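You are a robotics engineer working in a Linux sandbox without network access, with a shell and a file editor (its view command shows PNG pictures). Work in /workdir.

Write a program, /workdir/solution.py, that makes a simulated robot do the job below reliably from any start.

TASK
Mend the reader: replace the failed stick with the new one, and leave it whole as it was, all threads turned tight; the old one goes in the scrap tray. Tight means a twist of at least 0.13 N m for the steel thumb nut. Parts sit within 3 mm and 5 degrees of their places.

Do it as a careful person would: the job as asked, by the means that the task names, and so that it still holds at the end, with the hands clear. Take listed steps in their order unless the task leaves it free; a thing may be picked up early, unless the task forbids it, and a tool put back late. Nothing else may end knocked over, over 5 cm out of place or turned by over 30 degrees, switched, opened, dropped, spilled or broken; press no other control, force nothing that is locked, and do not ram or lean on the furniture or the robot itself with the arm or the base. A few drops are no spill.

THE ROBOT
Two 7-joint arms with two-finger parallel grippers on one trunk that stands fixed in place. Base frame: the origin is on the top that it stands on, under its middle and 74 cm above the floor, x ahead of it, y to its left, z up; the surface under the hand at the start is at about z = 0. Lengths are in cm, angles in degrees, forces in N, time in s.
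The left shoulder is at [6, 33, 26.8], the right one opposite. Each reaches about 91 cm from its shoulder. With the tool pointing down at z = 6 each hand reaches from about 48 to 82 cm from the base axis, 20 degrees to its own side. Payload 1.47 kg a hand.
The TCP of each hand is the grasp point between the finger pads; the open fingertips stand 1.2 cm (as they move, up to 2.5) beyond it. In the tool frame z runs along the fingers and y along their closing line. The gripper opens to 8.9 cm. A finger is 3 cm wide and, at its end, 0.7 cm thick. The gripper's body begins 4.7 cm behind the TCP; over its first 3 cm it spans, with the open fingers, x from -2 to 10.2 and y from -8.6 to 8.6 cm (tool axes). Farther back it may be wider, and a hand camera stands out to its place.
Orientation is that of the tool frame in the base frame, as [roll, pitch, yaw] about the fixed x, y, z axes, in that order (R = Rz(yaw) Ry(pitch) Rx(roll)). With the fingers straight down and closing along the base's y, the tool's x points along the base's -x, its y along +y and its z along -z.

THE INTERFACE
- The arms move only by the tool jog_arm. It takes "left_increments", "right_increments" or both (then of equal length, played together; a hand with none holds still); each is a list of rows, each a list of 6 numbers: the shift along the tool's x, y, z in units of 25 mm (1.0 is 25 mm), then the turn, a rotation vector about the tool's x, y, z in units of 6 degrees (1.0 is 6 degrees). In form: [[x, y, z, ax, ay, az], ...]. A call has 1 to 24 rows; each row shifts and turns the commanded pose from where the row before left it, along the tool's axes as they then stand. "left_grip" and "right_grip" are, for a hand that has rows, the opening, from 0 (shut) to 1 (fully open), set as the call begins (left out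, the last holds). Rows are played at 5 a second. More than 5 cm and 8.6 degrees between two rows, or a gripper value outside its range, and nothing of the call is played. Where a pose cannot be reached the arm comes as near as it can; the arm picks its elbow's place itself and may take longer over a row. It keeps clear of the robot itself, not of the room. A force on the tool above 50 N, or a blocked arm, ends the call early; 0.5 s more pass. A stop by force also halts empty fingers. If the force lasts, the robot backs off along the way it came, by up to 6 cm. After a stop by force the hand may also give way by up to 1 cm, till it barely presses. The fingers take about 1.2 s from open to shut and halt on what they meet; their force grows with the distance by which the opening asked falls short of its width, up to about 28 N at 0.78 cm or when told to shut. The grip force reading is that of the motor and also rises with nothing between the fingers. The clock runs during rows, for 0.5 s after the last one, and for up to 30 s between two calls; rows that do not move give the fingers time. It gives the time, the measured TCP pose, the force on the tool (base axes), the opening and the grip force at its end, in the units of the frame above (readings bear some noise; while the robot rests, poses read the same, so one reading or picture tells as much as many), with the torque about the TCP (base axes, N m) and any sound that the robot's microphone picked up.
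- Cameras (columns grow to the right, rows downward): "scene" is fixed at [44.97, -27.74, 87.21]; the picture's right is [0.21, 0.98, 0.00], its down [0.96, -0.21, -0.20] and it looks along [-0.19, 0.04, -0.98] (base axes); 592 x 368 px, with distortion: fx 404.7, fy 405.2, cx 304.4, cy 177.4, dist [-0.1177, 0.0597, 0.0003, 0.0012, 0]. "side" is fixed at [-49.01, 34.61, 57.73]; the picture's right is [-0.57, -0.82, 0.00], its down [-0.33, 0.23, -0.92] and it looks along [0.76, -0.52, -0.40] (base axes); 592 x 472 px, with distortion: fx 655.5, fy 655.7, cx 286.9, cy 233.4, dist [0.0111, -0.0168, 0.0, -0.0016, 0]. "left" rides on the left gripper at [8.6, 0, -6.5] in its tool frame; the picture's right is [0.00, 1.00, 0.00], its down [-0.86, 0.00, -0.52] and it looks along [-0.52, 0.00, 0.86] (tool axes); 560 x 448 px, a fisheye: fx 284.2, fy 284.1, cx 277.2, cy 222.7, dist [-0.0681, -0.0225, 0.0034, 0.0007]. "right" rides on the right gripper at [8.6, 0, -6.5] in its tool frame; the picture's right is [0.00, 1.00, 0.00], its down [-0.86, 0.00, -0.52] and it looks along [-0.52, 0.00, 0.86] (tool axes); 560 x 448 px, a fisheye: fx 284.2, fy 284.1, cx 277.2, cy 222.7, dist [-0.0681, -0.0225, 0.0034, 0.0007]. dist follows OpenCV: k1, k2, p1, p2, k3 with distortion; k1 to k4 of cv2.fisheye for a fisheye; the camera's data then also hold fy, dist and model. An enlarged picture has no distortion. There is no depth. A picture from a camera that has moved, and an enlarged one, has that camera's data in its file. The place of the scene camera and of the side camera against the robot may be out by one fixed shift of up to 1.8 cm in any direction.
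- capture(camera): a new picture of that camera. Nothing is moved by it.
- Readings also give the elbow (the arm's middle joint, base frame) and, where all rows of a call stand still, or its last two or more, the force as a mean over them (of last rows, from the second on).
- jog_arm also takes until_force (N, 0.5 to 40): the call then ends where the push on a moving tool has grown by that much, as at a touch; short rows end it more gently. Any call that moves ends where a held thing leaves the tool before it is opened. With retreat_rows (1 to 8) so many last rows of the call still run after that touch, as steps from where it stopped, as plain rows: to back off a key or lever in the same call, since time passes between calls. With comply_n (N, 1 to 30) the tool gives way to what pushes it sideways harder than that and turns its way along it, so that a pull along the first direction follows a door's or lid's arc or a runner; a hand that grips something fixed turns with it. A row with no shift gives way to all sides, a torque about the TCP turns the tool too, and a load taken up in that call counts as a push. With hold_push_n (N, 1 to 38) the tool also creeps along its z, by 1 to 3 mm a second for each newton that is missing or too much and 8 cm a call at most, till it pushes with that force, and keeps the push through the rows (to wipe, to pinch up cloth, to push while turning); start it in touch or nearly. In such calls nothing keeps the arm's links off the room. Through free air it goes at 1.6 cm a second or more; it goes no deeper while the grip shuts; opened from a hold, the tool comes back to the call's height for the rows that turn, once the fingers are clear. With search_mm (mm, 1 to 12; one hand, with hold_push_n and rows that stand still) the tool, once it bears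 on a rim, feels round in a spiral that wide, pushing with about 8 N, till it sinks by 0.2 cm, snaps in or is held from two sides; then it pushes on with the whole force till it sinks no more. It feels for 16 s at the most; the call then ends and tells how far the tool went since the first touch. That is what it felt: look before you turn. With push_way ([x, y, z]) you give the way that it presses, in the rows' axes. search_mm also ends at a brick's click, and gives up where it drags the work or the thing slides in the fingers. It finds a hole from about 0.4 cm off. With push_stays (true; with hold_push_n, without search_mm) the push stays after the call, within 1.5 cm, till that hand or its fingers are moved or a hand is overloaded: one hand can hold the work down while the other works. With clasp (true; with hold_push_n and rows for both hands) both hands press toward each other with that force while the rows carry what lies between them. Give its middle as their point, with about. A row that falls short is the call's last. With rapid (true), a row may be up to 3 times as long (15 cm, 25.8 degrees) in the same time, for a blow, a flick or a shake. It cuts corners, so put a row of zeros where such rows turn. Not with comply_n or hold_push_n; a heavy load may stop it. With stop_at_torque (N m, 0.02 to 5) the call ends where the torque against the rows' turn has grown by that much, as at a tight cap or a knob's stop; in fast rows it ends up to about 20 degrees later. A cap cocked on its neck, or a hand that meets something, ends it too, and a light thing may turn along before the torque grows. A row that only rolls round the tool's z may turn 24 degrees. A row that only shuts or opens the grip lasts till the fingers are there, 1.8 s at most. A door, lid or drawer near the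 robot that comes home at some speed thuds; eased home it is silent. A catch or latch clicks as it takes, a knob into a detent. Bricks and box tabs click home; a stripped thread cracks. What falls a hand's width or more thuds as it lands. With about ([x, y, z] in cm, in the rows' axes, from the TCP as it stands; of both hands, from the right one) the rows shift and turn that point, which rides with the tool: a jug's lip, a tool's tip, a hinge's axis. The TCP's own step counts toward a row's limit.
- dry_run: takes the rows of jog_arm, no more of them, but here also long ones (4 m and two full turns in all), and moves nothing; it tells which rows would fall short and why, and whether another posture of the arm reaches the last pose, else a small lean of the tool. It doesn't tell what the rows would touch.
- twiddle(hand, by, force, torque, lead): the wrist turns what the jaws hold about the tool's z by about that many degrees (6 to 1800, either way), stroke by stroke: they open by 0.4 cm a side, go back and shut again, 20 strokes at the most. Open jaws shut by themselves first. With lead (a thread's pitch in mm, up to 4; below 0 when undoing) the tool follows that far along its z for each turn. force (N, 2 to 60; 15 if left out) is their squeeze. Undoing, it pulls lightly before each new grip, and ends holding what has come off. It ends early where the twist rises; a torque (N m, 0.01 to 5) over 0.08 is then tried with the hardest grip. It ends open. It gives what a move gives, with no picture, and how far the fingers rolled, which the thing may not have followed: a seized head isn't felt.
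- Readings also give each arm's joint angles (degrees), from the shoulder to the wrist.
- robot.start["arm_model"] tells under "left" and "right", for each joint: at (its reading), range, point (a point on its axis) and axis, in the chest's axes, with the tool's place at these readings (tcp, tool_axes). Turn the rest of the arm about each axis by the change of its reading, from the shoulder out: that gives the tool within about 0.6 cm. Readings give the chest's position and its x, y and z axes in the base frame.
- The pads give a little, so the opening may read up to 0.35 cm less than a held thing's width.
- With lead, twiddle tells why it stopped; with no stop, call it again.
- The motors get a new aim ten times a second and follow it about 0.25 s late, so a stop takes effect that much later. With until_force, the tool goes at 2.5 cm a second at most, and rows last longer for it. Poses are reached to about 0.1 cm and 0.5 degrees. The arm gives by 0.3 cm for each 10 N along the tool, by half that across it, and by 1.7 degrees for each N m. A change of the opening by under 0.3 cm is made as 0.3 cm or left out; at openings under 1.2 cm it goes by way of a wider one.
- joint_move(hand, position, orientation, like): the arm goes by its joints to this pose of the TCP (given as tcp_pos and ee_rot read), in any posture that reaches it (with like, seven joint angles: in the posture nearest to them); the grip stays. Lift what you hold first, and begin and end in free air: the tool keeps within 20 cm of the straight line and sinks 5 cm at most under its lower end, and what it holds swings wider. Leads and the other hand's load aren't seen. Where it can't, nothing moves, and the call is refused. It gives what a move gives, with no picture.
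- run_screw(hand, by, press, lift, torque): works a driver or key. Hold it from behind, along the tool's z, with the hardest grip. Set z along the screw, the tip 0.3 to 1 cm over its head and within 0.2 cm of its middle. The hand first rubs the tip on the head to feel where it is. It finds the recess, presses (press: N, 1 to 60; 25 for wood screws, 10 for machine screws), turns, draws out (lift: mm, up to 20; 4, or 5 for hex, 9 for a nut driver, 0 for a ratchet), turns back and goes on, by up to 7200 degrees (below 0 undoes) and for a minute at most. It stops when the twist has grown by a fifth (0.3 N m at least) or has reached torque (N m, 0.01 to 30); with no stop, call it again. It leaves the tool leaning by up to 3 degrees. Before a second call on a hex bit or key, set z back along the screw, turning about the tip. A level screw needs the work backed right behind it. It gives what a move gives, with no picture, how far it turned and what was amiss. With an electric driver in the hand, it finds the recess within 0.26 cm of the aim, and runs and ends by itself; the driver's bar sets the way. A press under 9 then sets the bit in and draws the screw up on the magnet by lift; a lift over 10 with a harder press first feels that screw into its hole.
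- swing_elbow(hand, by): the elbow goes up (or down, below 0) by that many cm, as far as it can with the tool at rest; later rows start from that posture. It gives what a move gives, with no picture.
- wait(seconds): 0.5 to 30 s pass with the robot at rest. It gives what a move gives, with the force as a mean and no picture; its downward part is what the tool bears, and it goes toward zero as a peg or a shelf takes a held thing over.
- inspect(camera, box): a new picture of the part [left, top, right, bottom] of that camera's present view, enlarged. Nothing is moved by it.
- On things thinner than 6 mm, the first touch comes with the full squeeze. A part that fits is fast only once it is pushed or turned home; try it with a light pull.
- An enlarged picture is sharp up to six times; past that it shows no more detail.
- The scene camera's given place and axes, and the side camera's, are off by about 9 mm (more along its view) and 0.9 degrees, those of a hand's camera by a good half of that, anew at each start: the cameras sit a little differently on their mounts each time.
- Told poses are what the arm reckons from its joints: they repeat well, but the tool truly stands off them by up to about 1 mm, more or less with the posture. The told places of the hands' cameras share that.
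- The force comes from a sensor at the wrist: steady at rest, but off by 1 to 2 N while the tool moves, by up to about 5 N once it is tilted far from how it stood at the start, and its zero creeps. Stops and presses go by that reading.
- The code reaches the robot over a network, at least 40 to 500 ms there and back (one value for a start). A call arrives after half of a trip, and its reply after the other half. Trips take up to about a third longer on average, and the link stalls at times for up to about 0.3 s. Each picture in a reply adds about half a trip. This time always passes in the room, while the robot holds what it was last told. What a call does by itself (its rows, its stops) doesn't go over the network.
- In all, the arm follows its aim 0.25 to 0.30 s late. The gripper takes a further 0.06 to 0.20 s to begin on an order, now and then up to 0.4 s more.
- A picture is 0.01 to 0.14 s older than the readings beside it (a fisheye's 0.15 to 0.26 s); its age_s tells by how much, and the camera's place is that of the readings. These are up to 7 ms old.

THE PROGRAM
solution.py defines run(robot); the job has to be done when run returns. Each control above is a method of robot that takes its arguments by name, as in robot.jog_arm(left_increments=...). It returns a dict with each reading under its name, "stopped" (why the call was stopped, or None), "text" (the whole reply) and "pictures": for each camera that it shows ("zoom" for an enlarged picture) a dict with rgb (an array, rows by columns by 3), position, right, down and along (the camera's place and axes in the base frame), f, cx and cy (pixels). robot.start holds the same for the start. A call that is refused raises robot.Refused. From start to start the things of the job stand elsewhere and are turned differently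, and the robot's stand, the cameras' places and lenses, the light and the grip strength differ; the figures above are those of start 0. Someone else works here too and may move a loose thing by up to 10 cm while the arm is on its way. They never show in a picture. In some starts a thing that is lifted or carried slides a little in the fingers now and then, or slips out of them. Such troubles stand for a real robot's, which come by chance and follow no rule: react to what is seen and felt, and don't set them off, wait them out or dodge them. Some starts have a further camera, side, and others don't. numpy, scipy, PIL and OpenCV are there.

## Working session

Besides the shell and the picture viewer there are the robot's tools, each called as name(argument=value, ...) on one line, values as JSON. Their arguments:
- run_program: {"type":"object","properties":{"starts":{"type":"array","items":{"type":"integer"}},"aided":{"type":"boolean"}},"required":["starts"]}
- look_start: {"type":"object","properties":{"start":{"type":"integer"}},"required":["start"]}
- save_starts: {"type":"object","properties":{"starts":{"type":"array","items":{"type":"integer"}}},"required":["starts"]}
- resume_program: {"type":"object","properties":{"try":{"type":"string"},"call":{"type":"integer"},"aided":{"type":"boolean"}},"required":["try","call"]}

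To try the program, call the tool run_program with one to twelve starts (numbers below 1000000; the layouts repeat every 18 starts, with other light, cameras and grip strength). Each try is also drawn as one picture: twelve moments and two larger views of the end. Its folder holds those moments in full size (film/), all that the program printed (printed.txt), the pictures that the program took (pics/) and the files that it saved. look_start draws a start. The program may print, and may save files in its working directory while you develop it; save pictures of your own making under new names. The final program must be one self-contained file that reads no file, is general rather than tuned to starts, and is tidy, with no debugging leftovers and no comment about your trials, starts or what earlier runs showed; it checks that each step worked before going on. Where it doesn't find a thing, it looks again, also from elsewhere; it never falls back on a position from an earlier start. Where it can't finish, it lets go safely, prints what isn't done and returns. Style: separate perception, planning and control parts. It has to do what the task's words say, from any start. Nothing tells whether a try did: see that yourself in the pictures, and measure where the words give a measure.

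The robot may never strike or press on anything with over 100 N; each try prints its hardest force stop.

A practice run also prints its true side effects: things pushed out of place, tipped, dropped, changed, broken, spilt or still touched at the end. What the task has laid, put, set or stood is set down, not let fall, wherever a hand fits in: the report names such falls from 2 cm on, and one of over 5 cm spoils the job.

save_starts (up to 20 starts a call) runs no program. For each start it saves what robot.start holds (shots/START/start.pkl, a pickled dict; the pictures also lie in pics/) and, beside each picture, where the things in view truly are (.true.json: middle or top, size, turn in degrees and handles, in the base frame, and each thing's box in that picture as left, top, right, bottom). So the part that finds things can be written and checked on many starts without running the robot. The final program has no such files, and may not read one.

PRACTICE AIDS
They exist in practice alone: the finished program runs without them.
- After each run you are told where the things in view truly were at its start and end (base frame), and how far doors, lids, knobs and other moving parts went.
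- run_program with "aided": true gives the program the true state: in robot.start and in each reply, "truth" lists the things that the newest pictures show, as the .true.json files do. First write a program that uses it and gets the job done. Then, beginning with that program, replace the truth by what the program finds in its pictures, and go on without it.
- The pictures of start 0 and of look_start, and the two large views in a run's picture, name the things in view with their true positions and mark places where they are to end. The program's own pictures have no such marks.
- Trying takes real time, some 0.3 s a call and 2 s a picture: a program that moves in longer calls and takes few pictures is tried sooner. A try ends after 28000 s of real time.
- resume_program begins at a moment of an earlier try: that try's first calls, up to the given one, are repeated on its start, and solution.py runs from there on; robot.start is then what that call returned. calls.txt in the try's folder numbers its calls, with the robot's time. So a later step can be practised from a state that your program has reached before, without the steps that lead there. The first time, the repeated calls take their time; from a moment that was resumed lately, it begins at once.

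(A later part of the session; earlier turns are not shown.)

```bash
cd /workdir && cat src/40_arm.py
```

```text
# ======================================================================================
# Control
# ======================================================================================

STILL, UP = np.zeros(6), np.array([0.0, 0.0, 1.0])


class Arm:
    """One arm with its gripper and camera.

    pose is where the tool is read to be.  aim is where it was told to be, which is what rows start from;
    the two differ by the arm's give while it is strained by a push or pull.
    """

    ROW_UNITS, FULL_OPENING = np.array([2.5, 2.5, 2.5, 6, 6, 6]), 8.9
    GIVE = 0.045    # cm for each N

    def __init__(self, robot, name, world, arms):
        self.robot, self.name, self.world, self.arms = robot, name, world, arms
        self.chain = Chain(robot.start["arm_model"][name], robot.start["chest position"])
        self.camera = Camera(robot, name, doubt=3.0)
        self.at_rest = self.strained = self.bumped = False
        self.asked_opening = self.FULL_OPENING
        self.dead_ends = []     # tool poses that it failed to get to
        self.read(robot.start)
        self.aim, self.free_force = self.pose, self.force
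        self.mount = inverse(self.pose) @ self.camera.first.pose

    def read(self, reply):
        self.pose = shift(*reply[f"{self.name}_tcp_pos"])
        self.pose[:3, :3] = Rotation.from_euler("xyz", reply[f"{self.name}_ee_rot"], degrees=True).as_matrix()
        self.joints = np.array(reply[f"{self.name}_joint angles"])
        self.force, self.torque = np.array(reply[f"{self.name}_force"]), np.array(reply[f"{self.name}_wrist_torque"])
        self.opening = reply[f"{self.name}_grip_width"]
        self.heard = reply.get("heard")
        self.world.put(self.name, self.pose)

    @property
    def load(self):
        """The name of the part in the fingers, if any."""
        return next(iter(self.world.riders(self.name)), None)

    def call(self, control, **arguments):
        try:
            reply = getattr(self.robot, control)(**arguments)
        except self.robot.Refused as refusal:
            raise Failure(f"the robot refused a move ({refusal})") from refusal
        for arm in self.arms.values():
            arm.read(reply)
            if reply["stopped"] and arm.strained:       # a stop gives both arms a new aim
                arm.aim = shift(*-self.GIVE * arm.push) @ arm.pose
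        return reply["stopped"]

    def jog(self, steps, opening=None, **options):
        """Plays steps along the tool's axes; gives the reason if they were cut short."""
        options[f"{self.name}_increments"] = (np.array(steps) / self.ROW_UNITS).tolist()
        if opening is not None:
            self.asked_opening = opening
            options[f"{self.name}_grip"] = float(np.clip(opening / self.FULL_OPENING, 0, 1))
        stopped = self.call("jog_arm", **options)
        self.track(functools.reduce(nudge, steps, self.aim), stopped)
        return stopped

    def track(self, aim, stopped):
        """Notes the aim after a move.  The tool stands a little off it by chance, so readings count in part."""
        if self.strained:
            self.aim = self.aim if stopped else aim
        elif not stopped and self.is_at(aim, 0.16, 0.8):
            self.aim = nudge(aim, 0.3 * between(aim, self.pose))
        else:
            self.aim = self.pose
        self.feel_load(stopped)

    def feel_load(self, stopped):
        """Raises Dropped if the fingers have closed where the load was."""
        name = self.load
        if name and stopped:
            self.call("wait", seconds=0.6)
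        if name and abs(self.opening - GRASPS[name].width) > 0.4:
            self.world.put(name, levelled(self.world.pose(name)))
            self.strained = False
            self.grip(GRASPS[name].opening)
            raise Dropped(f"the {name} slipped out of the fingers")

    def grip(self, opening):
        self.jog([STILL], opening)

    def glide(self, poses, pace=3.5, opening=None, **options):
        """Goes straight through the poses at so many cm a row; a pose given twice is a short halt."""
        steps, here = [], self.aim
        for pose in poses:
            distance, angle = apart(here, pose)
            count = int(max(distance / pace, angle / 7.5)) + 1
            way, rotation = (place_of(pose) - place_of(here)) / count, between(here, pose)[3:] / count
            for _ in range(count):
                steps.append(np.r_[way @ here[:3, :3], rotation])
                here = nudge(here, steps[-1])
        steps.append(STILL)
        for first in range(0, len(steps), 24):
            stopped = self.jog(steps[first:first + 24], opening, **options)
            if stopped:
                return stopped
        return None

    def is_at(self, pose, distance=0.6, angle=2.5):
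        return bool(np.all(np.less(apart(self.pose, pose), (distance, angle))))

    def move(self, *poses, pace=3.5):
        """Goes through free air."""
        stopped = self.glide(poses, pace)
        if stopped:
            raise Failure(f"the {self.name} arm was stopped ({stopped})")
        if not self.is_at(poses[-1], 1.5, 5):
            self.dead_ends.append(poses[-1])
            raise Unreachable(f"the {self.name} arm falls short")

    def settle(self, pose):
        """Goes to a nearby pose and makes up for the small errors of the move."""
        for _ in range(3):
            if np.any(np.greater(apart(self.aim, pose), (0.035, 0.25))):
                self.move(pose, pace=1.5)

    def feel(self, pose, force, pace):
        """Goes toward a pose until it touches something; tells whether it did."""
        touched = self.glide([pose], pace, until_force=force) is not None
        if not touched and not self.is_at(pose, 0.25 + self.GIVE * force):
            self.dead_ends.append(pose)
        return touched

    def rise(self, height, pace=1.5):
        self.move(raised(self.aim, height), pace=pace)

    def jump(self, pose, posture):
        """Goes by the joints, which can change the arm's posture; tells whether the robot found a way."""
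        angles = Rotation.from_matrix(pose[:3, :3]).as_euler("xyz", degrees=True)
        try:
            stopped = self.call("joint_move", hand=self.name, position=place_of(pose).tolist(),
                                orientation=angles.tolist(), like=np.asarray(posture).tolist())
        except Failure:
            return False
        self.track(pose, stopped)
        return not stopped

    def step_along(self, way, length):
        return np.r_[length * way @ self.pose[:3, :3], 0, 0, 0]

    @property
    def push(self):
        """The force on the tool, less what was read when it was last known to be free."""
        return self.force - self.free_force

    def zero_force(self):
        self.free_force = self.force

    def urge(self, way, limit, travel):
        """Pushes or pulls bit by bit and gives way sideways; true once it clicks or has come so far with ease."""
        start, bearing, self.strained = place_of(self.pose), self.push, True
        for _ in range(30):
            sideways = np.cross(way, np.cross(self.push - bearing, way))
            stopped = self.jog([self.step_along(way + sideways / 6, 0.07)] * 2 + [STILL])
            resistance = -self.push @ way
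            if self.heard:
                return True
            if stopped or resistance > limit or (place_of(self.pose) - start) @ way > travel:
                return not stopped and resistance < 4
        return False

    def bear(self, force):
        """Leans on what it touches; true once the tool bears this force, or at a click."""
        start, self.strained = place_of(self.pose), True
        for _ in range(16):
            surplus = self.push - force
            if np.linalg.norm(surplus) < 2.5 or self.heard:
                return True
            step = self.step_along(unit(surplus), min(0.013 * np.linalg.norm(surplus), 0.14))
            if self.jog([step, step, STILL]) or np.linalg.norm(place_of(self.pose) - start) > 0.8:
                break
        return False

    def ease(self):
        """Takes the strain off the tool without moving it."""
        self.glide([self.pose], 0.3)
        self.strained = False

    def wiggle(self):
        """Circles on what it touches, pressing lightly, so that a part finds its hole."""
        pressed, self.strained = raised(self.aim, -0.2), True
        rings = np.vstack([polygon(0, 0, radius, 8) for radius in (0.15, 0.26)])
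        self.glide([pressed] + [shift(x, y) @ pressed for x, y in rings] + [pressed])
        self.ease()


class Mover:
    """Brings the hands from place to place."""

    def __init__(self, robot):
        self.world, self.floor = World(), Floor()
        self.arms = {}
        self.arms.update({hand: Arm(robot, hand, self.world, self.arms) for hand in HANDS})
        self.planner = Planner(self.arms, self.world, self.floor)

    def travel(self, arm, goal, then=None, swing=0.0):
        """Goes over all things to the goal, in a posture from which `then` can follow; true if it got there."""
        then = goal if then is None else then
        arm.at_rest = False
        for attempt in range(3):
            path, cost = self.planner.route(arm.name, goal, then, swing)
            station, posture, least = self.planner.approach(arm.name, then, swing)
            if attempt or cost > least + self.planner.JUMP * (2 if arm.load else 1):
                self.regroup(arm, station, posture)
                path, _ = self.planner.route(arm.name, goal, then, swing)
            if self.follow(arm, path):
                return True
            if arm.bumped:
                break
        arm.dead_ends.append(then)
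        return False

    @staticmethod
    def follow(arm, path):
        arm.bumped = not arm.is_at(path[-1], 0.15, 0.6) and bool(arm.glide(path, 2.2 if arm.load else 3.5))
        return not arm.bumped and arm.is_at(path[-1])

    def regroup(self, arm, station, posture):
        """Goes up, and by the joints to a posture high over the table."""
        above = self.planner.station(arm.name, arm.pose)
        self.follow(arm, self.planner.route(arm.name, above, above)[0])
        if not arm.jump(station, posture):
            arm.jump(*self.planner.approach(arm.name, above)[:2])
            if not arm.jump(station, posture):
                self.follow(arm, self.planner.route(arm.name, station, station)[0])
                arm.jump(station, posture)

    def rest(self, arm):
        if not arm.at_rest and not self.travel(arm, self.planner.rest_pose(arm.name)):
            raise Failure(f"the {arm.name} arm finds no way back")
        arm.at_rest = True

    def clear_view(self):
        for arm in self.arms.values():
            self.rest(arm)

    def use(self, hand):
        """Gets the other arm out of the way."""
        self.rest(self.arms[other_hand(hand)])
        return self.arms[hand]

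    def hover_over(self, place, height, azimuths=range(0, 360, 45)):
        """Brings an empty hand over a place, its camera toward one of the azimuths; gives its arm."""
        tools = [shift(*place[:2], height) @ pointing_down(azimuth) for azimuth in azimuths]
        for _ in range(3):
            hand, index = self.planner.choose_visit(tools, [hand for hand in HANDS if not self.arms[hand].load])
            if self.travel(self.use(hand), self.planner.cleared(hand, tools[index])):
                return self.arms[hand]
        raise Unreachable("no hand finds a way there")
```

```bash
cd /workdir && cat src/33_planner.py src/30_arms.py
```

```text
def sweeps(shoulder, starts, goals, count):
    """Paths from starts to goals that arc about the shoulder: (2, n, count, 4, 4).

    The first set spins the tool the shorter way against the arm, the second the other way.
    """
    def polar(poses):
        x, y = (poses[:, :2, 3] - shoulder[:2]).T
        return np.c_[np.hypot(x, y), np.degrees(np.arctan2(y, x)), poses[:, 2, 3]]

    def heading(poses):
        return np.degrees(np.arctan2(poses[:, 1, 0], poses[:, 0, 0]))

    def about_z(angles):
        return Rotation.from_rotvec(np.outer(np.radians(angles), [0, 0, 1]))

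    first, change = polar(starts), polar(goals) - polar(starts)
    short = wrap(heading(goals) - heading(starts) - change[:, 1])
    begin, end = Rotation.from_matrix(starts[:, :3, :3]), Rotation.from_matrix(goals[:, :3, :3])
    lean = ((about_z(change[:, 1] + short) * begin).inv() * end).as_rotvec()
    paths = np.tile(np.eye(4), (2, len(starts), count, 1, 1))
    for k, share in enumerate(np.linspace(0, 1, count)):
        radius, bearing, z = (first + share * change).T
        paths[:, :, k, :3, 3] = np.c_[shoulder[0] + radius * np.cos(np.radians(bearing)),
                                      shoulder[1] + radius * np.sin(np.radians(bearing)), z]
        for way, spin in enumerate((short, short - np.where(short > 0, 360, -360))):
            rotation = about_z(share * (change[:, 1] + spin)) * begin * Rotation.from_rotvec(share * lean)
            paths[way, :, k, :3, :3] = rotation.as_matrix()
    return paths


def lifted(poses, height):
    """The poses, raised to this height where they are lower."""
    poses = np.array(poses)
    poses[..., 2, 3] = np.maximum(poses[..., 2, 3], height)
    return poses


def hand_gap(first, first_opening, second, second_opening):
    """The least distance between two hands, near enough."""
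    def one_way(pose, opening, other, other_opening):
        points = carry(inverse(other) @ pose, hand_points(opening))
        return min(Solid.box(*box).distance(points).min() for box in hand_boxes(other_opening))

    return min(one_way(first, first_opening, second, second_opening),
               one_way(second, second_opening, first, first_opening))


class Planner:
    """Chooses hands, postures and paths.  A cost under 2 is easy, one over 10 is not to be tried."""

    JUMP, IMPOSSIBLE = 3.0, 25.0    # the costs of a move by joints, and beyond which nothing is tried
    SAFE_HEIGHT = 34.0              # over everything on the table
    STRAY_HEIGHT = 2.4              # of a loose thing that may have been moved unseen
    SHYNESS = 2.0                   # the robot keeps an arm so far from the other one

    def __init__(self, arms, world, floor):
        self.arms, self.world, self.floor = arms, world, floor
        self.random = np.random.default_rng(0)
        self.ground = self.wide_ground = None
        self.refresh()
        self.resting = {hand: arms[hand].chain.body(self.postures(hand, [self.rest_pose(hand)], MAST)[0][0])
                        for hand in HANDS}

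    def refresh(self):
        terrain = self.floor.terrain(self.world)
        self.ground, self.wide_ground = self.floor.grid.grown(terrain, 0.8), self.floor.grid.grown(terrain, 4)

    def rest_pose(self, hand):
        """Behind the shoulder, and so far out that the elbow leans away from the table."""
        chain = self.arms[hand].chain
        return shift(*chain.shoulder[:2], self.SAFE_HEIGHT) @ turn(z=-150 * chain.side) @ shift(52) @ pointing_down(0)

    def obstacles(self, hand, other_at_rest=True):
        other = self.arms[other_hand(hand)]
        body = self.resting[other.name] if other_at_rest else other.chain.body(other.joints)
        return np.vstack([MAST, body[:-len(HAND)] + [0, 0, 0, self.SHYNESS], body[-len(HAND):]])

    def cost(self, hand, joints, obstacles, swing=0.0):
        """How awkward each posture is; swing is the roll that the wrist must have to spare."""
        chain, grid = self.arms[hand].chain, self.floor.grid
        tools, points, axes = chain.forward(joints)
        room = np.minimum(joints - chain.low, chain.high - joints)
        room[:, 6] -= swing
        rates = chain.jacobian(tools, points, axes)
        agility = np.sqrt(np.abs(np.linalg.eigvalsh(rates @ rates.transpose(0, 2, 1))[:, 0]))
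        spheres = chain.spheres(tools, points, axes)
        trunk, moving = np.split(spheres, [len(COLUMN + UPPER_ARM)], 1)
        limb = moving[:, :-len(HAND)]
        body = np.einsum("nij,pj->npi", tools[:, :3, :3], HAND_BODY) + tools[:, None, :3, 3]
        over_ground = np.minimum((limb[..., 2] - limb[..., 3] - grid.read(self.wide_ground, limb)).min(1),
                                 (body[..., 2] - grid.read(self.ground, body)).min(1))
        dead_ends = sum(ramp(np.linalg.norm((tools - pose)[:, :3] * [5, 0, 10, 1], axis=(1, 2)), 5, 0)
                        for pose in self.arms[hand].dead_ends)
        gap = np.minimum(gaps(spheres[:, len(COLUMN):], obstacles), gaps(moving[:, len(FOREARM):], trunk) - 1)
        return (2 * tightness(room, 20, 3).sum(1) + 10 * tightness(room, 4, 0).sum(1) + 10 * dead_ends
                + 2 * tightness(agility, 0.25, 0.08) + 2 * tightness(joints[:, 3], 72, 45)
                + 4 * tightness(gap, 4, 0) + 20 * ramp(gap, -0.5, -2.5)
                + 3 * tightness(over_ground, 2, -1)
                + 0.4 * (joints[:, 2] / 90) ** 2 + 6 * ramp(np.abs(joints[:, 2]), 90, 130)
                + 5 * ramp(np.abs(joints[:, 4]), 70, 120) + 4 * ramp(joints[:, 5], 18, -6))   # the wrist would flip

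    def postures(self, hand, goals, obstacles, swing=0.0, count=20):
        """The best posture for each goal, and its cost."""
        chain, goals = self.arms[hand].chain, np.array(goals)
        seeds = chain.seeds(goals, count, self.random).reshape(-1, 7)
        joints, misses = chain.solve(seeds, np.repeat(goals, count, 0), 14, free=True)
        costs = (self.cost(hand, joints, obstacles, swing) + 100 * ramp(misses, 0.2, 1)).reshape(-1, count)
        best = costs.argmin(1)
        return joints.reshape(-1, count, 7)[np.arange(len(goals)), best], costs.min(1)

    def ease_of(self, tools):
        """The cost of each tool pose for the hand that reaches it better."""
        self.refresh()
        return np.min([self.postures(hand, tools, self.obstacles(hand))[1] for hand in HANDS], 0)

    def follow(self, hand, joints, paths, obstacles, swing=0.0):
        """The cost of following each path (n, count, 4, 4) from each posture, and the postures at the end."""
        chain, worst = self.arms[hand].chain, np.zeros(len(joints))
        begin = self.cost(hand, joints, obstacles)
        for k in range(paths.shape[1]):
            joints, misses = chain.solve(joints, paths[:, k], 3)
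            on_the_way = 0.6 * (self.cost(hand, joints, obstacles) - begin) + 100 * ramp(misses, 0.5, 1.5)
            worst = np.maximum(worst, on_the_way)
        return np.maximum(worst, self.cost(hand, joints, obstacles, swing)), joints

    def onward(self, hand, joints, starts, goals, swing=0.0):
        """The cost of going on from each start, in that posture, to its goal, over the low things."""
        paths = sweeps(self.arms[hand].chain.shoulder, lifted(starts, 10), lifted(goals, 10), 10)
        paths = np.concatenate([paths, np.broadcast_to(goals[:, None], (2, len(goals), 1, 4, 4))], 2)
        costs, _ = self.follow(hand, np.tile(joints, (2, 1)), np.concatenate(paths), self.obstacles(hand), swing)
        return costs.reshape(2, -1).min(0)

    def choose_visit(self, tools, hands=HANDS, swing=0.0, goals=None, goal_swing=0.0, extra=0.0):
        """The hand and the index of the best of these tool poses.

        goals: for each tool pose, the tool poses one of which has to be reached next, with their costs.
        """
        self.refresh()
        tools, choices = np.array(tools), []
        for hand in hands:
            arm = self.arms[hand]
            joints, costs = self.postures(hand, tools, self.obstacles(hand), swing)
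            costs = costs + extra + 0.6 * ramp(np.abs(joints - arm.joints).max(1), 30, 180)
            costs += 0.8 * (arm.at_rest and not self.arms[other_hand(hand)].at_rest)
            for rank, index in enumerate(np.argsort(costs)[:18]):
                if rank >= 6 and min(choices)[0] < self.IMPOSSIBLE:
                    break
                later = 0.0
                if goals is not None and costs[index] < self.IMPOSSIBLE:
                    later = self.goal_costs(hand, joints[index], tools[index], *goals(index), goal_swing).min()
                choices.append((costs[index] + later, hand, index))
        cost, hand, index = min(choices)
        if cost > self.IMPOSSIBLE:
            raise Unreachable("no hand reaches there")
        return hand, index

    def goal_costs(self, hand, joints, start, goals, extra, swing):
        count = len(goals)
        costs = self.onward(hand, np.tile(joints, (count, 1)), np.tile(start, (count, 1, 1)), goals, swing)
        if costs.min() > 2 * self.JUMP:
            costs = np.minimum(costs, self.postures(hand, goals, self.obstacles(hand), swing)[1] + 2 * self.JUMP)
        return costs + extra

    def choose_goal(self, hand, goals, extra=0.0, swing=0.0):
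        """The index of the tool pose that this hand goes on to best."""
        self.refresh()
        arm = self.arms[hand]
        costs = self.goal_costs(hand, arm.joints, arm.pose, np.array(goals), extra, swing)
        if costs.min() > self.IMPOSSIBLE:
            raise Unreachable(f"the {hand} hand doesn't reach there")
        return costs.argmin()

    def choose_pair(self, holds, works):
        """The holding hand and the indices of the best pair among two lists of (pose, opening, cost)."""
        self.refresh()
        postures = {}
        for hand in HANDS:
            chain, fixed = self.arms[hand].chain, self.obstacles(hand)[:len(MAST) + len(COLUMN) + 1]
            for role, options in (("hold", holds), ("work", works)):
                joints, costs = self.postures(hand, [option[0] for option in options], fixed)
                postures[hand, role] = chain.spheres(*chain.forward(joints)), costs + [o[2] for o in options]
        ranked = []
        for hand in HANDS:
            (first, first_costs), (second, second_costs) = postures[hand, "hold"], postures[other_hand(hand), "work"]
            limb = -len(HAND)
            room = np.minimum(gaps(first[:, None, :limb], second[None]), gaps(first[:, None], second[None, :, :limb]))
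            costs = first_costs[:, None] + second_costs[None] + 4 * tightness(room - self.SHYNESS, 3, -1)
            ranked += [(cost, hand, *pair) for pair, cost in np.ndenumerate(costs)]
        best = (self.IMPOSSIBLE,)
        for cost, hand, hold, work in sorted(ranked):
            if cost >= best[0]:
                break
            gap = hand_gap(*holds[hold][:2], *works[work][:2])
            best = min(best, (cost + 6 * tightness(gap, 1.8, 0.7), hand, hold, work))
        if len(best) == 1:
            raise Failure("the hands can't work there together")
        return best[1:]

    def calibration_poses(self, hand, reader):
        """Five tool poses over the reader, spread in roll and place, that the hand reaches with ease."""
        self.refresh()
        outward = place_of(reader)[:2] - self.arms[hand].chain.shoulder[:2]
        reach = np.linalg.norm(outward)
        middle = place_of(reader)[:2] + outward / reach * np.clip(np.clip(reach, 34, 60) - reach, -8, 8)
        pattern = [shift(y=y) @ pointing_down(roll) for roll, y in ((-60, 0), (-10, 6), (0, 0), (10, -6), (60, 0))]
        bearing = np.degrees(np.arctan2(outward[1], outward[0]))
        sets = np.array([[flat(*middle, 14, bearing + azimuth) @ pose for pose in pattern] for azimuth in (0, -45, 45)])
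        costs = self.postures(hand, np.concatenate(sets), self.obstacles(hand))[1].reshape(len(sets), -1)
        return sets[(costs.max(1) + [0, 0.5, 0.5]).argmin()]

    def clear_height(self, hand, path):
        """The tool height at which the hand and its load pass over all things along the path."""
        points = [hand_points(self.arms[hand].opening)]
        for name in self.world.riders(hand):
            points.append(carry(self.world.offset(name), np.vstack([SHAPES[name].points, SHAPES[name].corners()])))
        points = np.einsum("nij,pj->npi", path[:, :3, :3], np.vstack(points))
        ground = np.maximum(self.floor.grid.read(self.ground, points + path[:, None, :3, 3]), self.STRAY_HEIGHT)
        return (ground - points[..., 2]).max() + 1.0

    def cleared(self, hand, pose):
        """A tool pose, raised as far as the things under it need."""
        return lifted(pose, self.clear_height(hand, pose[None]))

    def station(self, hand, pose):
        """An upright tool pose high over this one, at an easy distance from the shoulder."""
        shoulder = self.arms[hand].chain.shoulder[:2]
        outward = pose[:2, 3] - shoulder
        place = shoulder + unit(outward) * np.clip(np.linalg.norm(outward), 30, 48)
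        return shift(*place, self.SAFE_HEIGHT) @ pointing_down(yaw_of(pose))

    def approach(self, hand, goal, swing=0.0):
        """The station over a goal, the posture there that leads to the goal's best, and the cost of that."""
        obstacles, station = self.obstacles(hand, other_at_rest=False), self.station(hand, goal)
        posture, cost = self.postures(hand, [goal], obstacles, swing, count=60)
        way_up = sweeps(self.arms[hand].chain.shoulder, goal[None], station[None], 16)[0]
        return station, self.follow(hand, posture, way_up, obstacles)[1][0], cost[0]

    def route(self, hand, goal, then, swing=0.0):
        """The best path to the goal after which the pose `then` can follow, and its cost."""
        self.refresh()
        arm, shoulder = self.arms[hand], self.arms[hand].chain.shoulder
        arcs = []
        for way, direct in enumerate(sweeps(shoulder, arm.pose[None], goal[None], 50)[:, 0]):
            least = self.clear_height(hand, direct)
            arcs += [sweeps(shoulder, lifted([arm.pose], height), lifted([goal], height), 37)[way, 0]
                     for height in (least, least + 10, self.SAFE_HEIGHT + 8)]
        paths = np.array([[*arc[::2], (arc[-1] + goal) / 2, goal, then] for arc in arcs])
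        costs, _ = self.follow(hand, np.tile(arm.joints, (len(paths), 1)), paths,
                               self.obstacles(hand, other_at_rest=False), swing)
        costs += np.tile([0, 0.7, 1.4], 2) + np.repeat([0, 0.5], 3)
        arc = arcs[costs.argmin()]
        length, angle = np.sum([apart(*pair) for pair in zip(arc, arc[1:])], 0)
        rows = max(length / 3.2, angle / 7)
        arc = arc[::next((skip for skip in (36, 18, 12, 9, 6, 4, 3, 2) if 36 / skip >= rows), 1)]
        return [arc[0], *arc, arc[-1], goal], costs.min() + 8 * ramp(length, 60, 100)


# ======================================================================================
# Planning
# ======================================================================================

# The robot as spheres.  Arm: (joint, {joint: cm along its axis}, radius).  Others: (x, y, z, radius).
COLUMN = [(0, {0: -24}, 6.3), (0, {0: -19.8}, 6.3), (0, {0: -13.8}, 5.5), (0, {0: -7.3}, 5.6)]
UPPER_ARM = [(0, {}, 5.3), (0, {1: 7.5}, 5.3), (0, {1: 7.5, 2: 10}, 5.3), (0, {2: 12}, 5.3), (0, {2: 20}, 5.0)]
FOREARM = [(2, {}, 5.0), (3, {}, 5.0), (3, {3: -6.5}, 5.0), (4, {4: -34, 3: -5}, 5.0), (4, {4: -29}, 5.0),
           (4, {4: -22}, 4.7), (4, {4: -15}, 4.7), (4, {4: -8, 5: -5}, 4.0)]
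WRIST = [(4, {5: -6.5}, 4.5), (4, {}, 4.7), (6, {6: -9}, 4.5), (6, {6: -3}, 4.3)]
HAND = np.array([(0, 0, -11, 5.3), (0, 0, -7, 5.2), (0, 5.5, -4.8, 1.6), (0, -5.5, -4.8, 1.6), (0, 0, 0.3, 2.8),
                 (9.3, 0, -8.6, 2.6), (-4.5, 0, -10.6, 2.4)])
MAST = np.array([(0, 0, 4, 5.5), (4.5, 0, 9.3, 3.5), (-7, 0, 9.3, 4.5)]
                + [(-0.22 * (z - 10), 0, z, 2.8) for z in range(12, 66, 5)] + [(-12, 0, 74, 12)])
HAND_BODY = np.unique(np.vstack([box_edges(box, 2.5) for box in hand_boxes(4.0)[4:-1]]), axis=0)


def gaps(first, second):
    """The least gap between two sets of spheres (..., n, 4) and (..., m, 4)."""
    first, second = first[..., :, None, :], second[..., None, :, :]
    between_middles = np.linalg.norm(first[..., :3] - second[..., :3], axis=-1)
    return (between_middles - first[..., 3] - second[..., 3]).min((-1, -2))


def tightness(room, enough, none):
    """A cost that is 0 with enough room, 1 with none, and grows on from there."""
    return np.maximum((enough - room) / (enough - none), 0) ** 2


class Chain:
    """An arm's kinematics, for many postures (n, 7) at once."""

    def __init__(self, model, chest):
        self.at, (self.low, self.high) = np.array(model["at"]), np.array(model["range"]).T
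        self.points = np.array(model["point"]) + chest
        self.axes = unit(np.array(model["axis"]))
        self.side = np.sign(self.axes[0, 2])    # one arm is the other's mirror image
        self.tool = shift(*(np.array(model["tcp"]) + chest))
        self.tool[:3, :3] = Rotation.from_matrix(np.transpose(model["tool_axes"])).as_matrix()
        self.shoulder = self.points[0]

    def forward(self, joints):
        """The tool poses, and a point and an axis for each joint."""
        pose = np.tile(np.eye(4), (len(joints), 1, 1))
        points, axes = [], []
        for point, axis, angles in zip(self.points, self.axes, np.radians(joints - self.at).T):
            points.append(pose[:, :3, :3] @ point + pose[:, :3, 3])
            axes.append(pose[:, :3, :3] @ axis)
            cross = np.cross(np.eye(3), axis)
            link = np.tile(np.eye(4), (len(joints), 1, 1))
            link[:, :3, :3] += np.multiply.outer(np.sin(angles), cross)
            link[:, :3, :3] += np.multiply.outer(1 - np.cos(angles), cross @ cross)
            link[:, :3, 3] = point - link[:, :3, :3] @ point
            pose = pose @ link
        return pose @ self.tool, np.stack(points, 1), np.stack(axes, 1)

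    @staticmethod
    def jacobian(tools, points, axes):
        return np.concatenate([np.cross(axes, tools[:, None, :3, 3] - points) / 25, axes], 2).transpose(0, 2, 1)

    def solve(self, joints, goals, steps, free=False):
        """Moves the postures toward the goals; also gives how far they miss, in cm.

        free: the joints may pass their limits on the way, as when a posture is sought afresh.
        """
        for step in range(steps + 1):
            tools, points, axes = self.forward(joints)
            turns = Rotation.from_matrix(goals[:, :3, :3] @ tools[:, :3, :3].transpose(0, 2, 1)).as_rotvec()
            errors = np.c_[(goals[:, :3, 3] - tools[:, :3, 3]) / 25, turns]
            if step == steps:
                return joints, 25 * np.linalg.norm(errors, axis=1)
            rates = self.jacobian(tools, points, axes)
            if not free:
                rates = rates * ramp(np.minimum(joints - self.low, self.high - joints), -3, 12)[:, None] ** 0.5
            square = rates @ rates.transpose(0, 2, 1) + 1e-3 * np.eye(6)
            change = np.degrees(rates.transpose(0, 2, 1) @ np.linalg.solve(square, errors[..., None]))[..., 0]
            joints = joints + change * np.minimum(1, 35 / (np.abs(change).max(1, keepdims=True) + 1e-9))
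            joints = wrap(joints - 2) + 2 if free else np.clip(joints, self.low, self.high)

    def seeds(self, goals, count, random):
        """Postures, elbow up, from which to seek each goal: (goals, count, 7)."""
        bearing = np.degrees(np.arctan2(*(goals[:, 1::-1, 3] - self.shoulder[1::-1]).T))
        seeds = random.uniform([-50, -30, -70, 60, -175, -40, -175], [50, 60, 70, 165, 175, 110, 175],
                               (len(goals), count, 7))
        seeds[:, ::2, 4] /= 4
        seeds[..., 0] += self.side * bearing[:, None]
        return seeds

    def spheres(self, tools, points, axes):
        arm = [np.c_[points[:, joint] + sum(self.side * length * axes[:, k] for k, length in along.items()),
                     np.full(len(tools), radius)] for joint, along, radius in COLUMN + UPPER_ARM + FOREARM + WRIST]
        hand = [np.c_[tools[:, :3, :3] @ sphere[:3] + tools[:, :3, 3], np.full(len(tools), sphere[3])]
                for sphere in HAND]
        return np.stack(arm + hand, 1)

    def body(self, joints):
        return self.spheres(*self.forward(np.array([joints], float)))[0]
```

```bash
cd /workdir && cat src/36_grasps.py; sed -n 1,75p src/25_search.py
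```

```text
Grasp = collections.namedtuple("Grasp", "height width opening back tilts")
NUT_GRASP = Grasp(height=0.33, width=2.1, opening=3.2, back=0.0, tilts=(0,))
STICK_GRASP = Grasp(height=0.18, width=2.2, opening=3.2, back=0.0, tilts=(0, -14, 14))
GRASPS = {"hood": Grasp(height=1.1, width=4.8, opening=6.2, back=0.0, tilts=(0, -18, 18)),
          "heat sink": Grasp(height=0.25, width=4.4, opening=6.0, back=0.0, tilts=(0, -14, 14)),
          "plug": Grasp(height=0.22, width=1.47, opening=2.6, back=0.35, tilts=(0, -15, 15)),
          "first nut": NUT_GRASP, "second nut": NUT_GRASP, "old stick": STICK_GRASP, "new stick": STICK_GRASP}
FINGER_HALF_WIDTH = 1.5


def grasp_pose(grasp, azimuth, tilt):
    """The tool in a part's frame: jaws across the azimuth, the fingers' lowest corner at the grasp's height."""
    height = grasp.height + FINGER_HALF_WIDTH * np.sin(np.radians(abs(tilt)))
    return shift(-grasp.back, 0, height) @ pointing_down(azimuth, tilt) @ shift(z=-finger_reach(grasp.width))


def grasps_of(name, azimuths=(0, 180)):
    """The ways to hold a part, each with a cost."""
    grasp = GRASPS[name]
    return [(grasp_pose(grasp, azimuth, tilt), 1.0 * (tilt != 0) + abs(wrap(2 * azimuth)) / 100)
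            for azimuth in azimuths for tilt in grasp.tilts]


def table_costs(tools, drops):
    """The cost of each tool pose for meeting the table, which may stop the fingers short by so much."""
    def lowest(points):
        return (tools[:, 2, :3] @ points.T).min(1) + tools[:, 2, 3]

    fingers = lowest(finger_points(2.0))
    return 100 * ((lowest(HAND_BODY) < 0.8) | (fingers < -np.array(drops))) + 3 * ramp(fingers, 0, -1)


def fallen_grasps(name, pose, solids, random):
    """The ways to hold a part that lies anyhow among these solids: (spin of the part, grasp, cost)."""
    grasp, shape = GRASPS[name], SHAPES[name]
    if shape.repeat:
        headings = list(itertools.product((0,), (0, 180), (0, -15, 15, -30, 30)))
    else:
        level = np.degrees(np.arctan2(pose[2, 1], pose[2, 0]))
        headings = list(itertools.product(level + np.arange(0, 360, 30), (0,), range(-180, 180, 15)))
    spots = np.array(list(itertools.product(np.linspace(-2.2, 2.2, 5) if shape.repeat else (0,),   # along the part
                                            (0, -1.1, 1.1), (0.55, 0.35, 0.2, 0))))     # across the pad, and up it
    spot_costs = 0.5 * np.abs(spots[:, :2]).sum(1) + 4 * tightness(spots[:, 2], 0.45, 0)
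    waist, tip = shape.corners()[:, 2].max() / 2, finger_reach(grasp.width)
    fingers = np.vstack([finger_points(grasp.opening), finger_points(grasp.width)])
    fingers = fingers[fingers[:, 2] > tip - 3]

    def room(tools, points):
        points = np.einsum("nij,pj->npi", tools[:, :3, :3], points) + tools[:, None, :3, 3]
        return np.min([points[..., 2]] + [solid.distance(points) for solid in solids], axis=(0, 2))

    options = []
    for spin, azimuth, tilt in headings:
        frame, heading = pose @ turn(z=spin), pointing_down(azimuth, tilt)
        lean, roll = 180 - lean_of(frame @ heading), abs(frame[2, 1])
        if lean < 66 and roll < 0.65:
            grasps = np.array([shift(along, 0, waist) @ heading @ shift(x, 0, up - tip) for along, x, up in spots])
            gaps = np.minimum(room(frame @ grasps, fingers), room(frame @ grasps, HAND_BODY) - 0.6)
            costs = spot_costs + random.uniform(0, 0.7, len(gaps))
            costs += 3 * tightness(gaps, 0.35, 0.05) + 100 * (gaps < 0.05)
            if costs.min() < 100:
                options.append((turn(z=spin), grasps[costs.argmin()],
                                costs.min() + lean / 60 + 2 * roll + abs(tilt) / 30 * bool(shape.repeat)))
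    if not options:
        raise Unreachable(f"the fingers can't get at the {name} where it lies")
    return options


def presses(spot, sides, tilts, solids=SHAPES["reader"].solids[1:]):
    """Ways to put shut fingers on a spot among solids, the wrist leaning to a side: (tool, opening, cost)."""
    tip = np.array([(x, y, finger_reach(0)) for x in (-FINGER_HALF_WIDTH, FINGER_HALF_WIDTH) for y in (-0.7, 0.7)])
    fingers, options = finger_points(0), []
    for side, tilt, azimuth in itertools.product(sides, tilts, range(0, 360, 45)):
        pose = turn(z=side) @ turn(y=tilt) @ pointing_down(azimuth)
        corners = carry(pose, tip)
        lowest = corners[corners[:, 2] < corners[:, 2].min() + 0.01].mean(0)
        pose = shift(*(spot - lowest)) @ pose
        if min(solid.distance(carry(pose, fingers)).min() for solid in solids) > 0.25:
            options.append((pose, 0.0, (tilt - tilts[0]) / 30 + 0.4 * (azimuth % 90 != 0)))
    return options


def stick_presses():
    """Ways to hold the reader down by its stick, leaning away from the plug."""
    top = SEATS["old stick"][2, 3] + STICK_HEIGHT
    return [(pose, opening, cost + tipping) for x, tipping in ((1.0, 0), (1.8, 0.5), (2.9, 2))
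            for pose, opening, cost in presses((x, 0, top), (-70, -35, 0, 35, 70), (18, 27, 36))]


def top_presses(spot, tilts, solids):
    """Ways to press on a spot, upright if that can be."""
    leaning = presses(spot, range(0, 360, 45), tilts, solids)
    return presses(spot, (0,), (0,), solids) + [(pose, opening, cost + 1.5) for pose, opening, cost in leaning]


def plug_presses():
    """Ways to press on the plug's head."""
    return top_presses(carry(SEATS["plug"], (0, 0, PLUG_HEIGHT + PLUG_PROUD)), (12,), SHAPES["reader"].solids)


def plate_presses():
    """Ways to hold the reader down by a corner of its plate, leaning away from the bay."""
    return [press for end, edge in itertools.product((-1, 1), (-1, 1))
            for press in presses((8.5 * end, 2.2 * edge, PLATE_TOP),
                                 edge * (90 - end * np.array([0, 45, 90])), (10, 20, 30))]


class Parking:
    """Finds places on the bare table for the parts that come off."""

    def __init__(self, arms, world, floor):
        self.world, self.floor = world, floor
        self.shoulders = np.array([arm.chain.shoulder[:2] for arm in arms.values()])

    @staticmethod
    def footprint(name):
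        reach = GRASPS[name].opening / 2 + 1.2
        fingers = box_edges(((-1.6, 1.6), (-reach, reach), (0, 0)), 1.5)
        corners = SHAPES[name].corners()
        body = box_edges([(low, high) for low, high in zip(corners.min(0), corners.max(0) * [1, 1, 0])], 1.5)
        return np.unique(np.vstack([fingers, body]), axis=0)

    def lies_free(self, name):
        """Whether a part lies flat on the table, with room for the fingers round it."""
        pose, floor = self.world.pose(name), self.floor
        heights = floor.grid.read(floor.terrain(self.world, [name]), carry(pose, 1.15 * self.footprint(name)))
        return name != "plug" and lean_of(pose) < 8 and pose[2, 3] < 0.3 and not heights.any()

    def drags(self, name):
        """Shifts that draw a loose part out into the open, and their costs."""
        grid, solids = self.floor.grid, self.world.solids(without=[name])
        points = carry(self.world.pose(name), np.vstack([SHAPES[name].points, SHAPES[name].corners()]))
        ways = np.array([(x, y, 0) for length in (4, 8) for x, y in polygon(0, 0, length, 12)])
        paths = points + np.array([0, 0.1, 0.3, 0.6, 1])[:, None, None, None] * ways[:, None]
        gaps = np.min([solid.distance(paths) for solid in solids], axis=(0, 3))
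        pushes = (gaps < np.minimum(gaps[0], 0.3) - 0.15).any(0) | grid.read(self.floor.clutter, paths[3:]).any((0, 2))
        room = grid.read(self.floor.depth(self.floor.terrain(self.world, [name]) == 0), paths[-1]).min(1)
        return np.array([shift(*way) for way in ways]), 100 * pushes + 2 * tightness(room, 3, 0)

    def ranked(self, name, blocked):
        """All poses with room for the part, the best first, and their costs."""
        grid, reader = self.floor.grid, self.world.pose("reader")
        room = self.floor.depth(blocked == 0)
        places = Grid(place_of(reader) - 38, place_of(reader) + 38, 1.5).points().reshape(-1, 3)
        places = places[grid.read(room, places) > 2]
        reach = np.linalg.norm(places[:, None, :2] - self.shoulders, axis=2)
        way_there = np.linspace(place_of(reader), places, 30)
        far = (0.05 * np.linalg.norm(places - place_of(reader), axis=1)
               + 3 * grid.read(self.floor.clutter, way_there).any(0)                    # not behind other things
               + 2 * (tightness(reach, 28, 20) + tightness(reach, 60, 70)).min(1)       # easy for one hand
               + (tightness(reach, 24, 14) + tightness(reach, 60, 74)).max(1)           # and better for both
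               + 2 * tightness(np.linalg.norm(places, axis=1), 20, 12))                 # away from the trunk
        poses, costs = [], []
        for yaw in range(-180, 180, 15 if SHAPES[name].repeat else 60):
            rotation = turn(z=yaw_of(reader) + yaw)
            gap = grid.read(room, places[:, None] + carry(rotation, self.footprint(name))).min(1)
            poses += [shift(*place) @ rotation for place in places[gap > 0.7]]
            costs += list((far + 2 * tightness(gap, 3, 0.7) + abs(yaw) / 300)[gap > 0.7])
        if not poses:
            raise Failure(f"there is no room to put the {name} down")
        order = np.argsort(costs)
        return np.array(poses)[order], np.array(costs)[order]

    def places(self, name, count=50):
        """A spread of good places for a part that leave room for the covers still to come off."""
        floor = self.floor
        blocked = (~floor.known | floor.clutter | (floor.terrain(self.world) > 0)).astype(np.float32)
        for later in ("heat sink", "hood"):
            if later != name and self.world.parent(later) == "reader":
                best = self.ranked(later, blocked)[0][0]
                floor.grid.fill(blocked, carry(best, 1.08 * SHAPES[later].corners()), 1)
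        poses, costs = self.ranked(name, blocked)
        chosen, left = [], np.ones(len(poses), bool)
        while left.any() and len(chosen) < count:
            chosen.append(left.argmax())
            offsets = poses - poses[chosen[-1]]
            left &= (np.linalg.norm(offsets[:, :2, 3], axis=1) > 5) | (np.linalg.norm(offsets[:, :2, 0], axis=1) > 0.7)
        return [Place(None, poses[k], costs[k]) for k in chosen]
def ramp(values, low, high):
    return np.clip((values - low) / (high - low), 0, 1)


def likeness(colours, name):
    """How well an array of RGB values, rows by columns by 3, has the named colour."""
    hue, saturation, value = cv2.split(cv2.cvtColor(colours.astype(np.float32) / 255, cv2.COLOR_RGB2HSV))
    if name == "dark":
        return ramp(value, 0.5, 0.35) * ramp(saturation * value, 0.2, 0.12)
    if name == "grey":
        return ramp(saturation, 0.35, 0.2) * ramp(value, 0.1, 0.2)
    middle, spread, least = {"blue": (220, 18, 0.42), "red": (358, 14, 0.3), "copper": (24, 12, 0.26),
                             "green": (140, 28, 0.22), "yellow": (48, 12, 0.3)}[name]
    return ramp(np.abs(wrap(hue - middle)), spread + 8, spread) * ramp(saturation, least - 0.08, least + 0.08)


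def colour_match(view, shape, pose, others=()):
    """How well the shape's spots that are in view have their colours, from 0 to 1."""
    solids = [solid.moved(pose) for solid in shape.solids] + list(others)
    scores = {}
    for colour, spots in shape.spots.items():
        points = carry(pose, spots + [0, 0, 0.02])
        points = points[view.sees(points, solids)]
        if len(points):
            scores[colour] = likeness(view.colours(view.project(points)[None]), colour)[0]
    limits = [0.35 + np.mean(scores.get(colour, 0)) for colour in shape.telltales]
    return min([np.concatenate(list(scores.values())).mean() if scores else 0.4] + limits)


class Grid:
    """A lattice of places on a level plane; rows run along y and columns along x."""

    def __init__(self, low, high, step):
        self.low, self.step = np.array(low[:2], float), step
        self.xs, self.ys = (np.arange(low[k], high[k], step) for k in (0, 1))
        self.shape = len(self.ys), len(self.xs)

    def points(self, z=0.0):
        x, y = np.meshgrid(self.xs, self.ys)
        return np.dstack([x, y, np.full(x.shape, z)])

    def cells(self, points):
        return (points[..., :2] - self.low) / self.step

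    def read(self, values, points):
        cells = np.rint(self.cells(points)).astype(int)
        return values[np.clip(cells[..., 1], 0, self.shape[0] - 1), np.clip(cells[..., 0], 0, self.shape[1] - 1)]

    def fill(self, values, points, value):
        """Sets the cells under the points' convex hull."""
        hull = cv2.convexHull(np.rint(16 * self.cells(points)).astype(np.int32))
        cv2.fillConvexPoly(values, hull, float(value), shift=4)

    def disc(self, radius):
        size = 2 * int(round(radius / self.step)) + 1
        return cv2.getStructuringElement(cv2.MORPH_ELLIPSE, (size, size))

    def grown(self, values, radius):
        return cv2.dilate(values.astype(np.float32), self.disc(radius))

    def closed(self, mask, radius):
        return cv2.morphologyEx(mask.astype(np.uint8), cv2.MORPH_CLOSE, self.disc(radius),
                                borderType=cv2.BORDER_REPLICATE) > 0

    def picture(self, view, z):
        """The view's colours on the plane at this height, and where the view shows that plane."""
        points = self.points(z)
        seen = view.sees(points.reshape(-1, 3)).reshape(self.shape)
        return view.colours(view.project(points)), seen


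Sighting = collections.namedtuple("Sighting", "rating pose")


def best_first(sightings):
```

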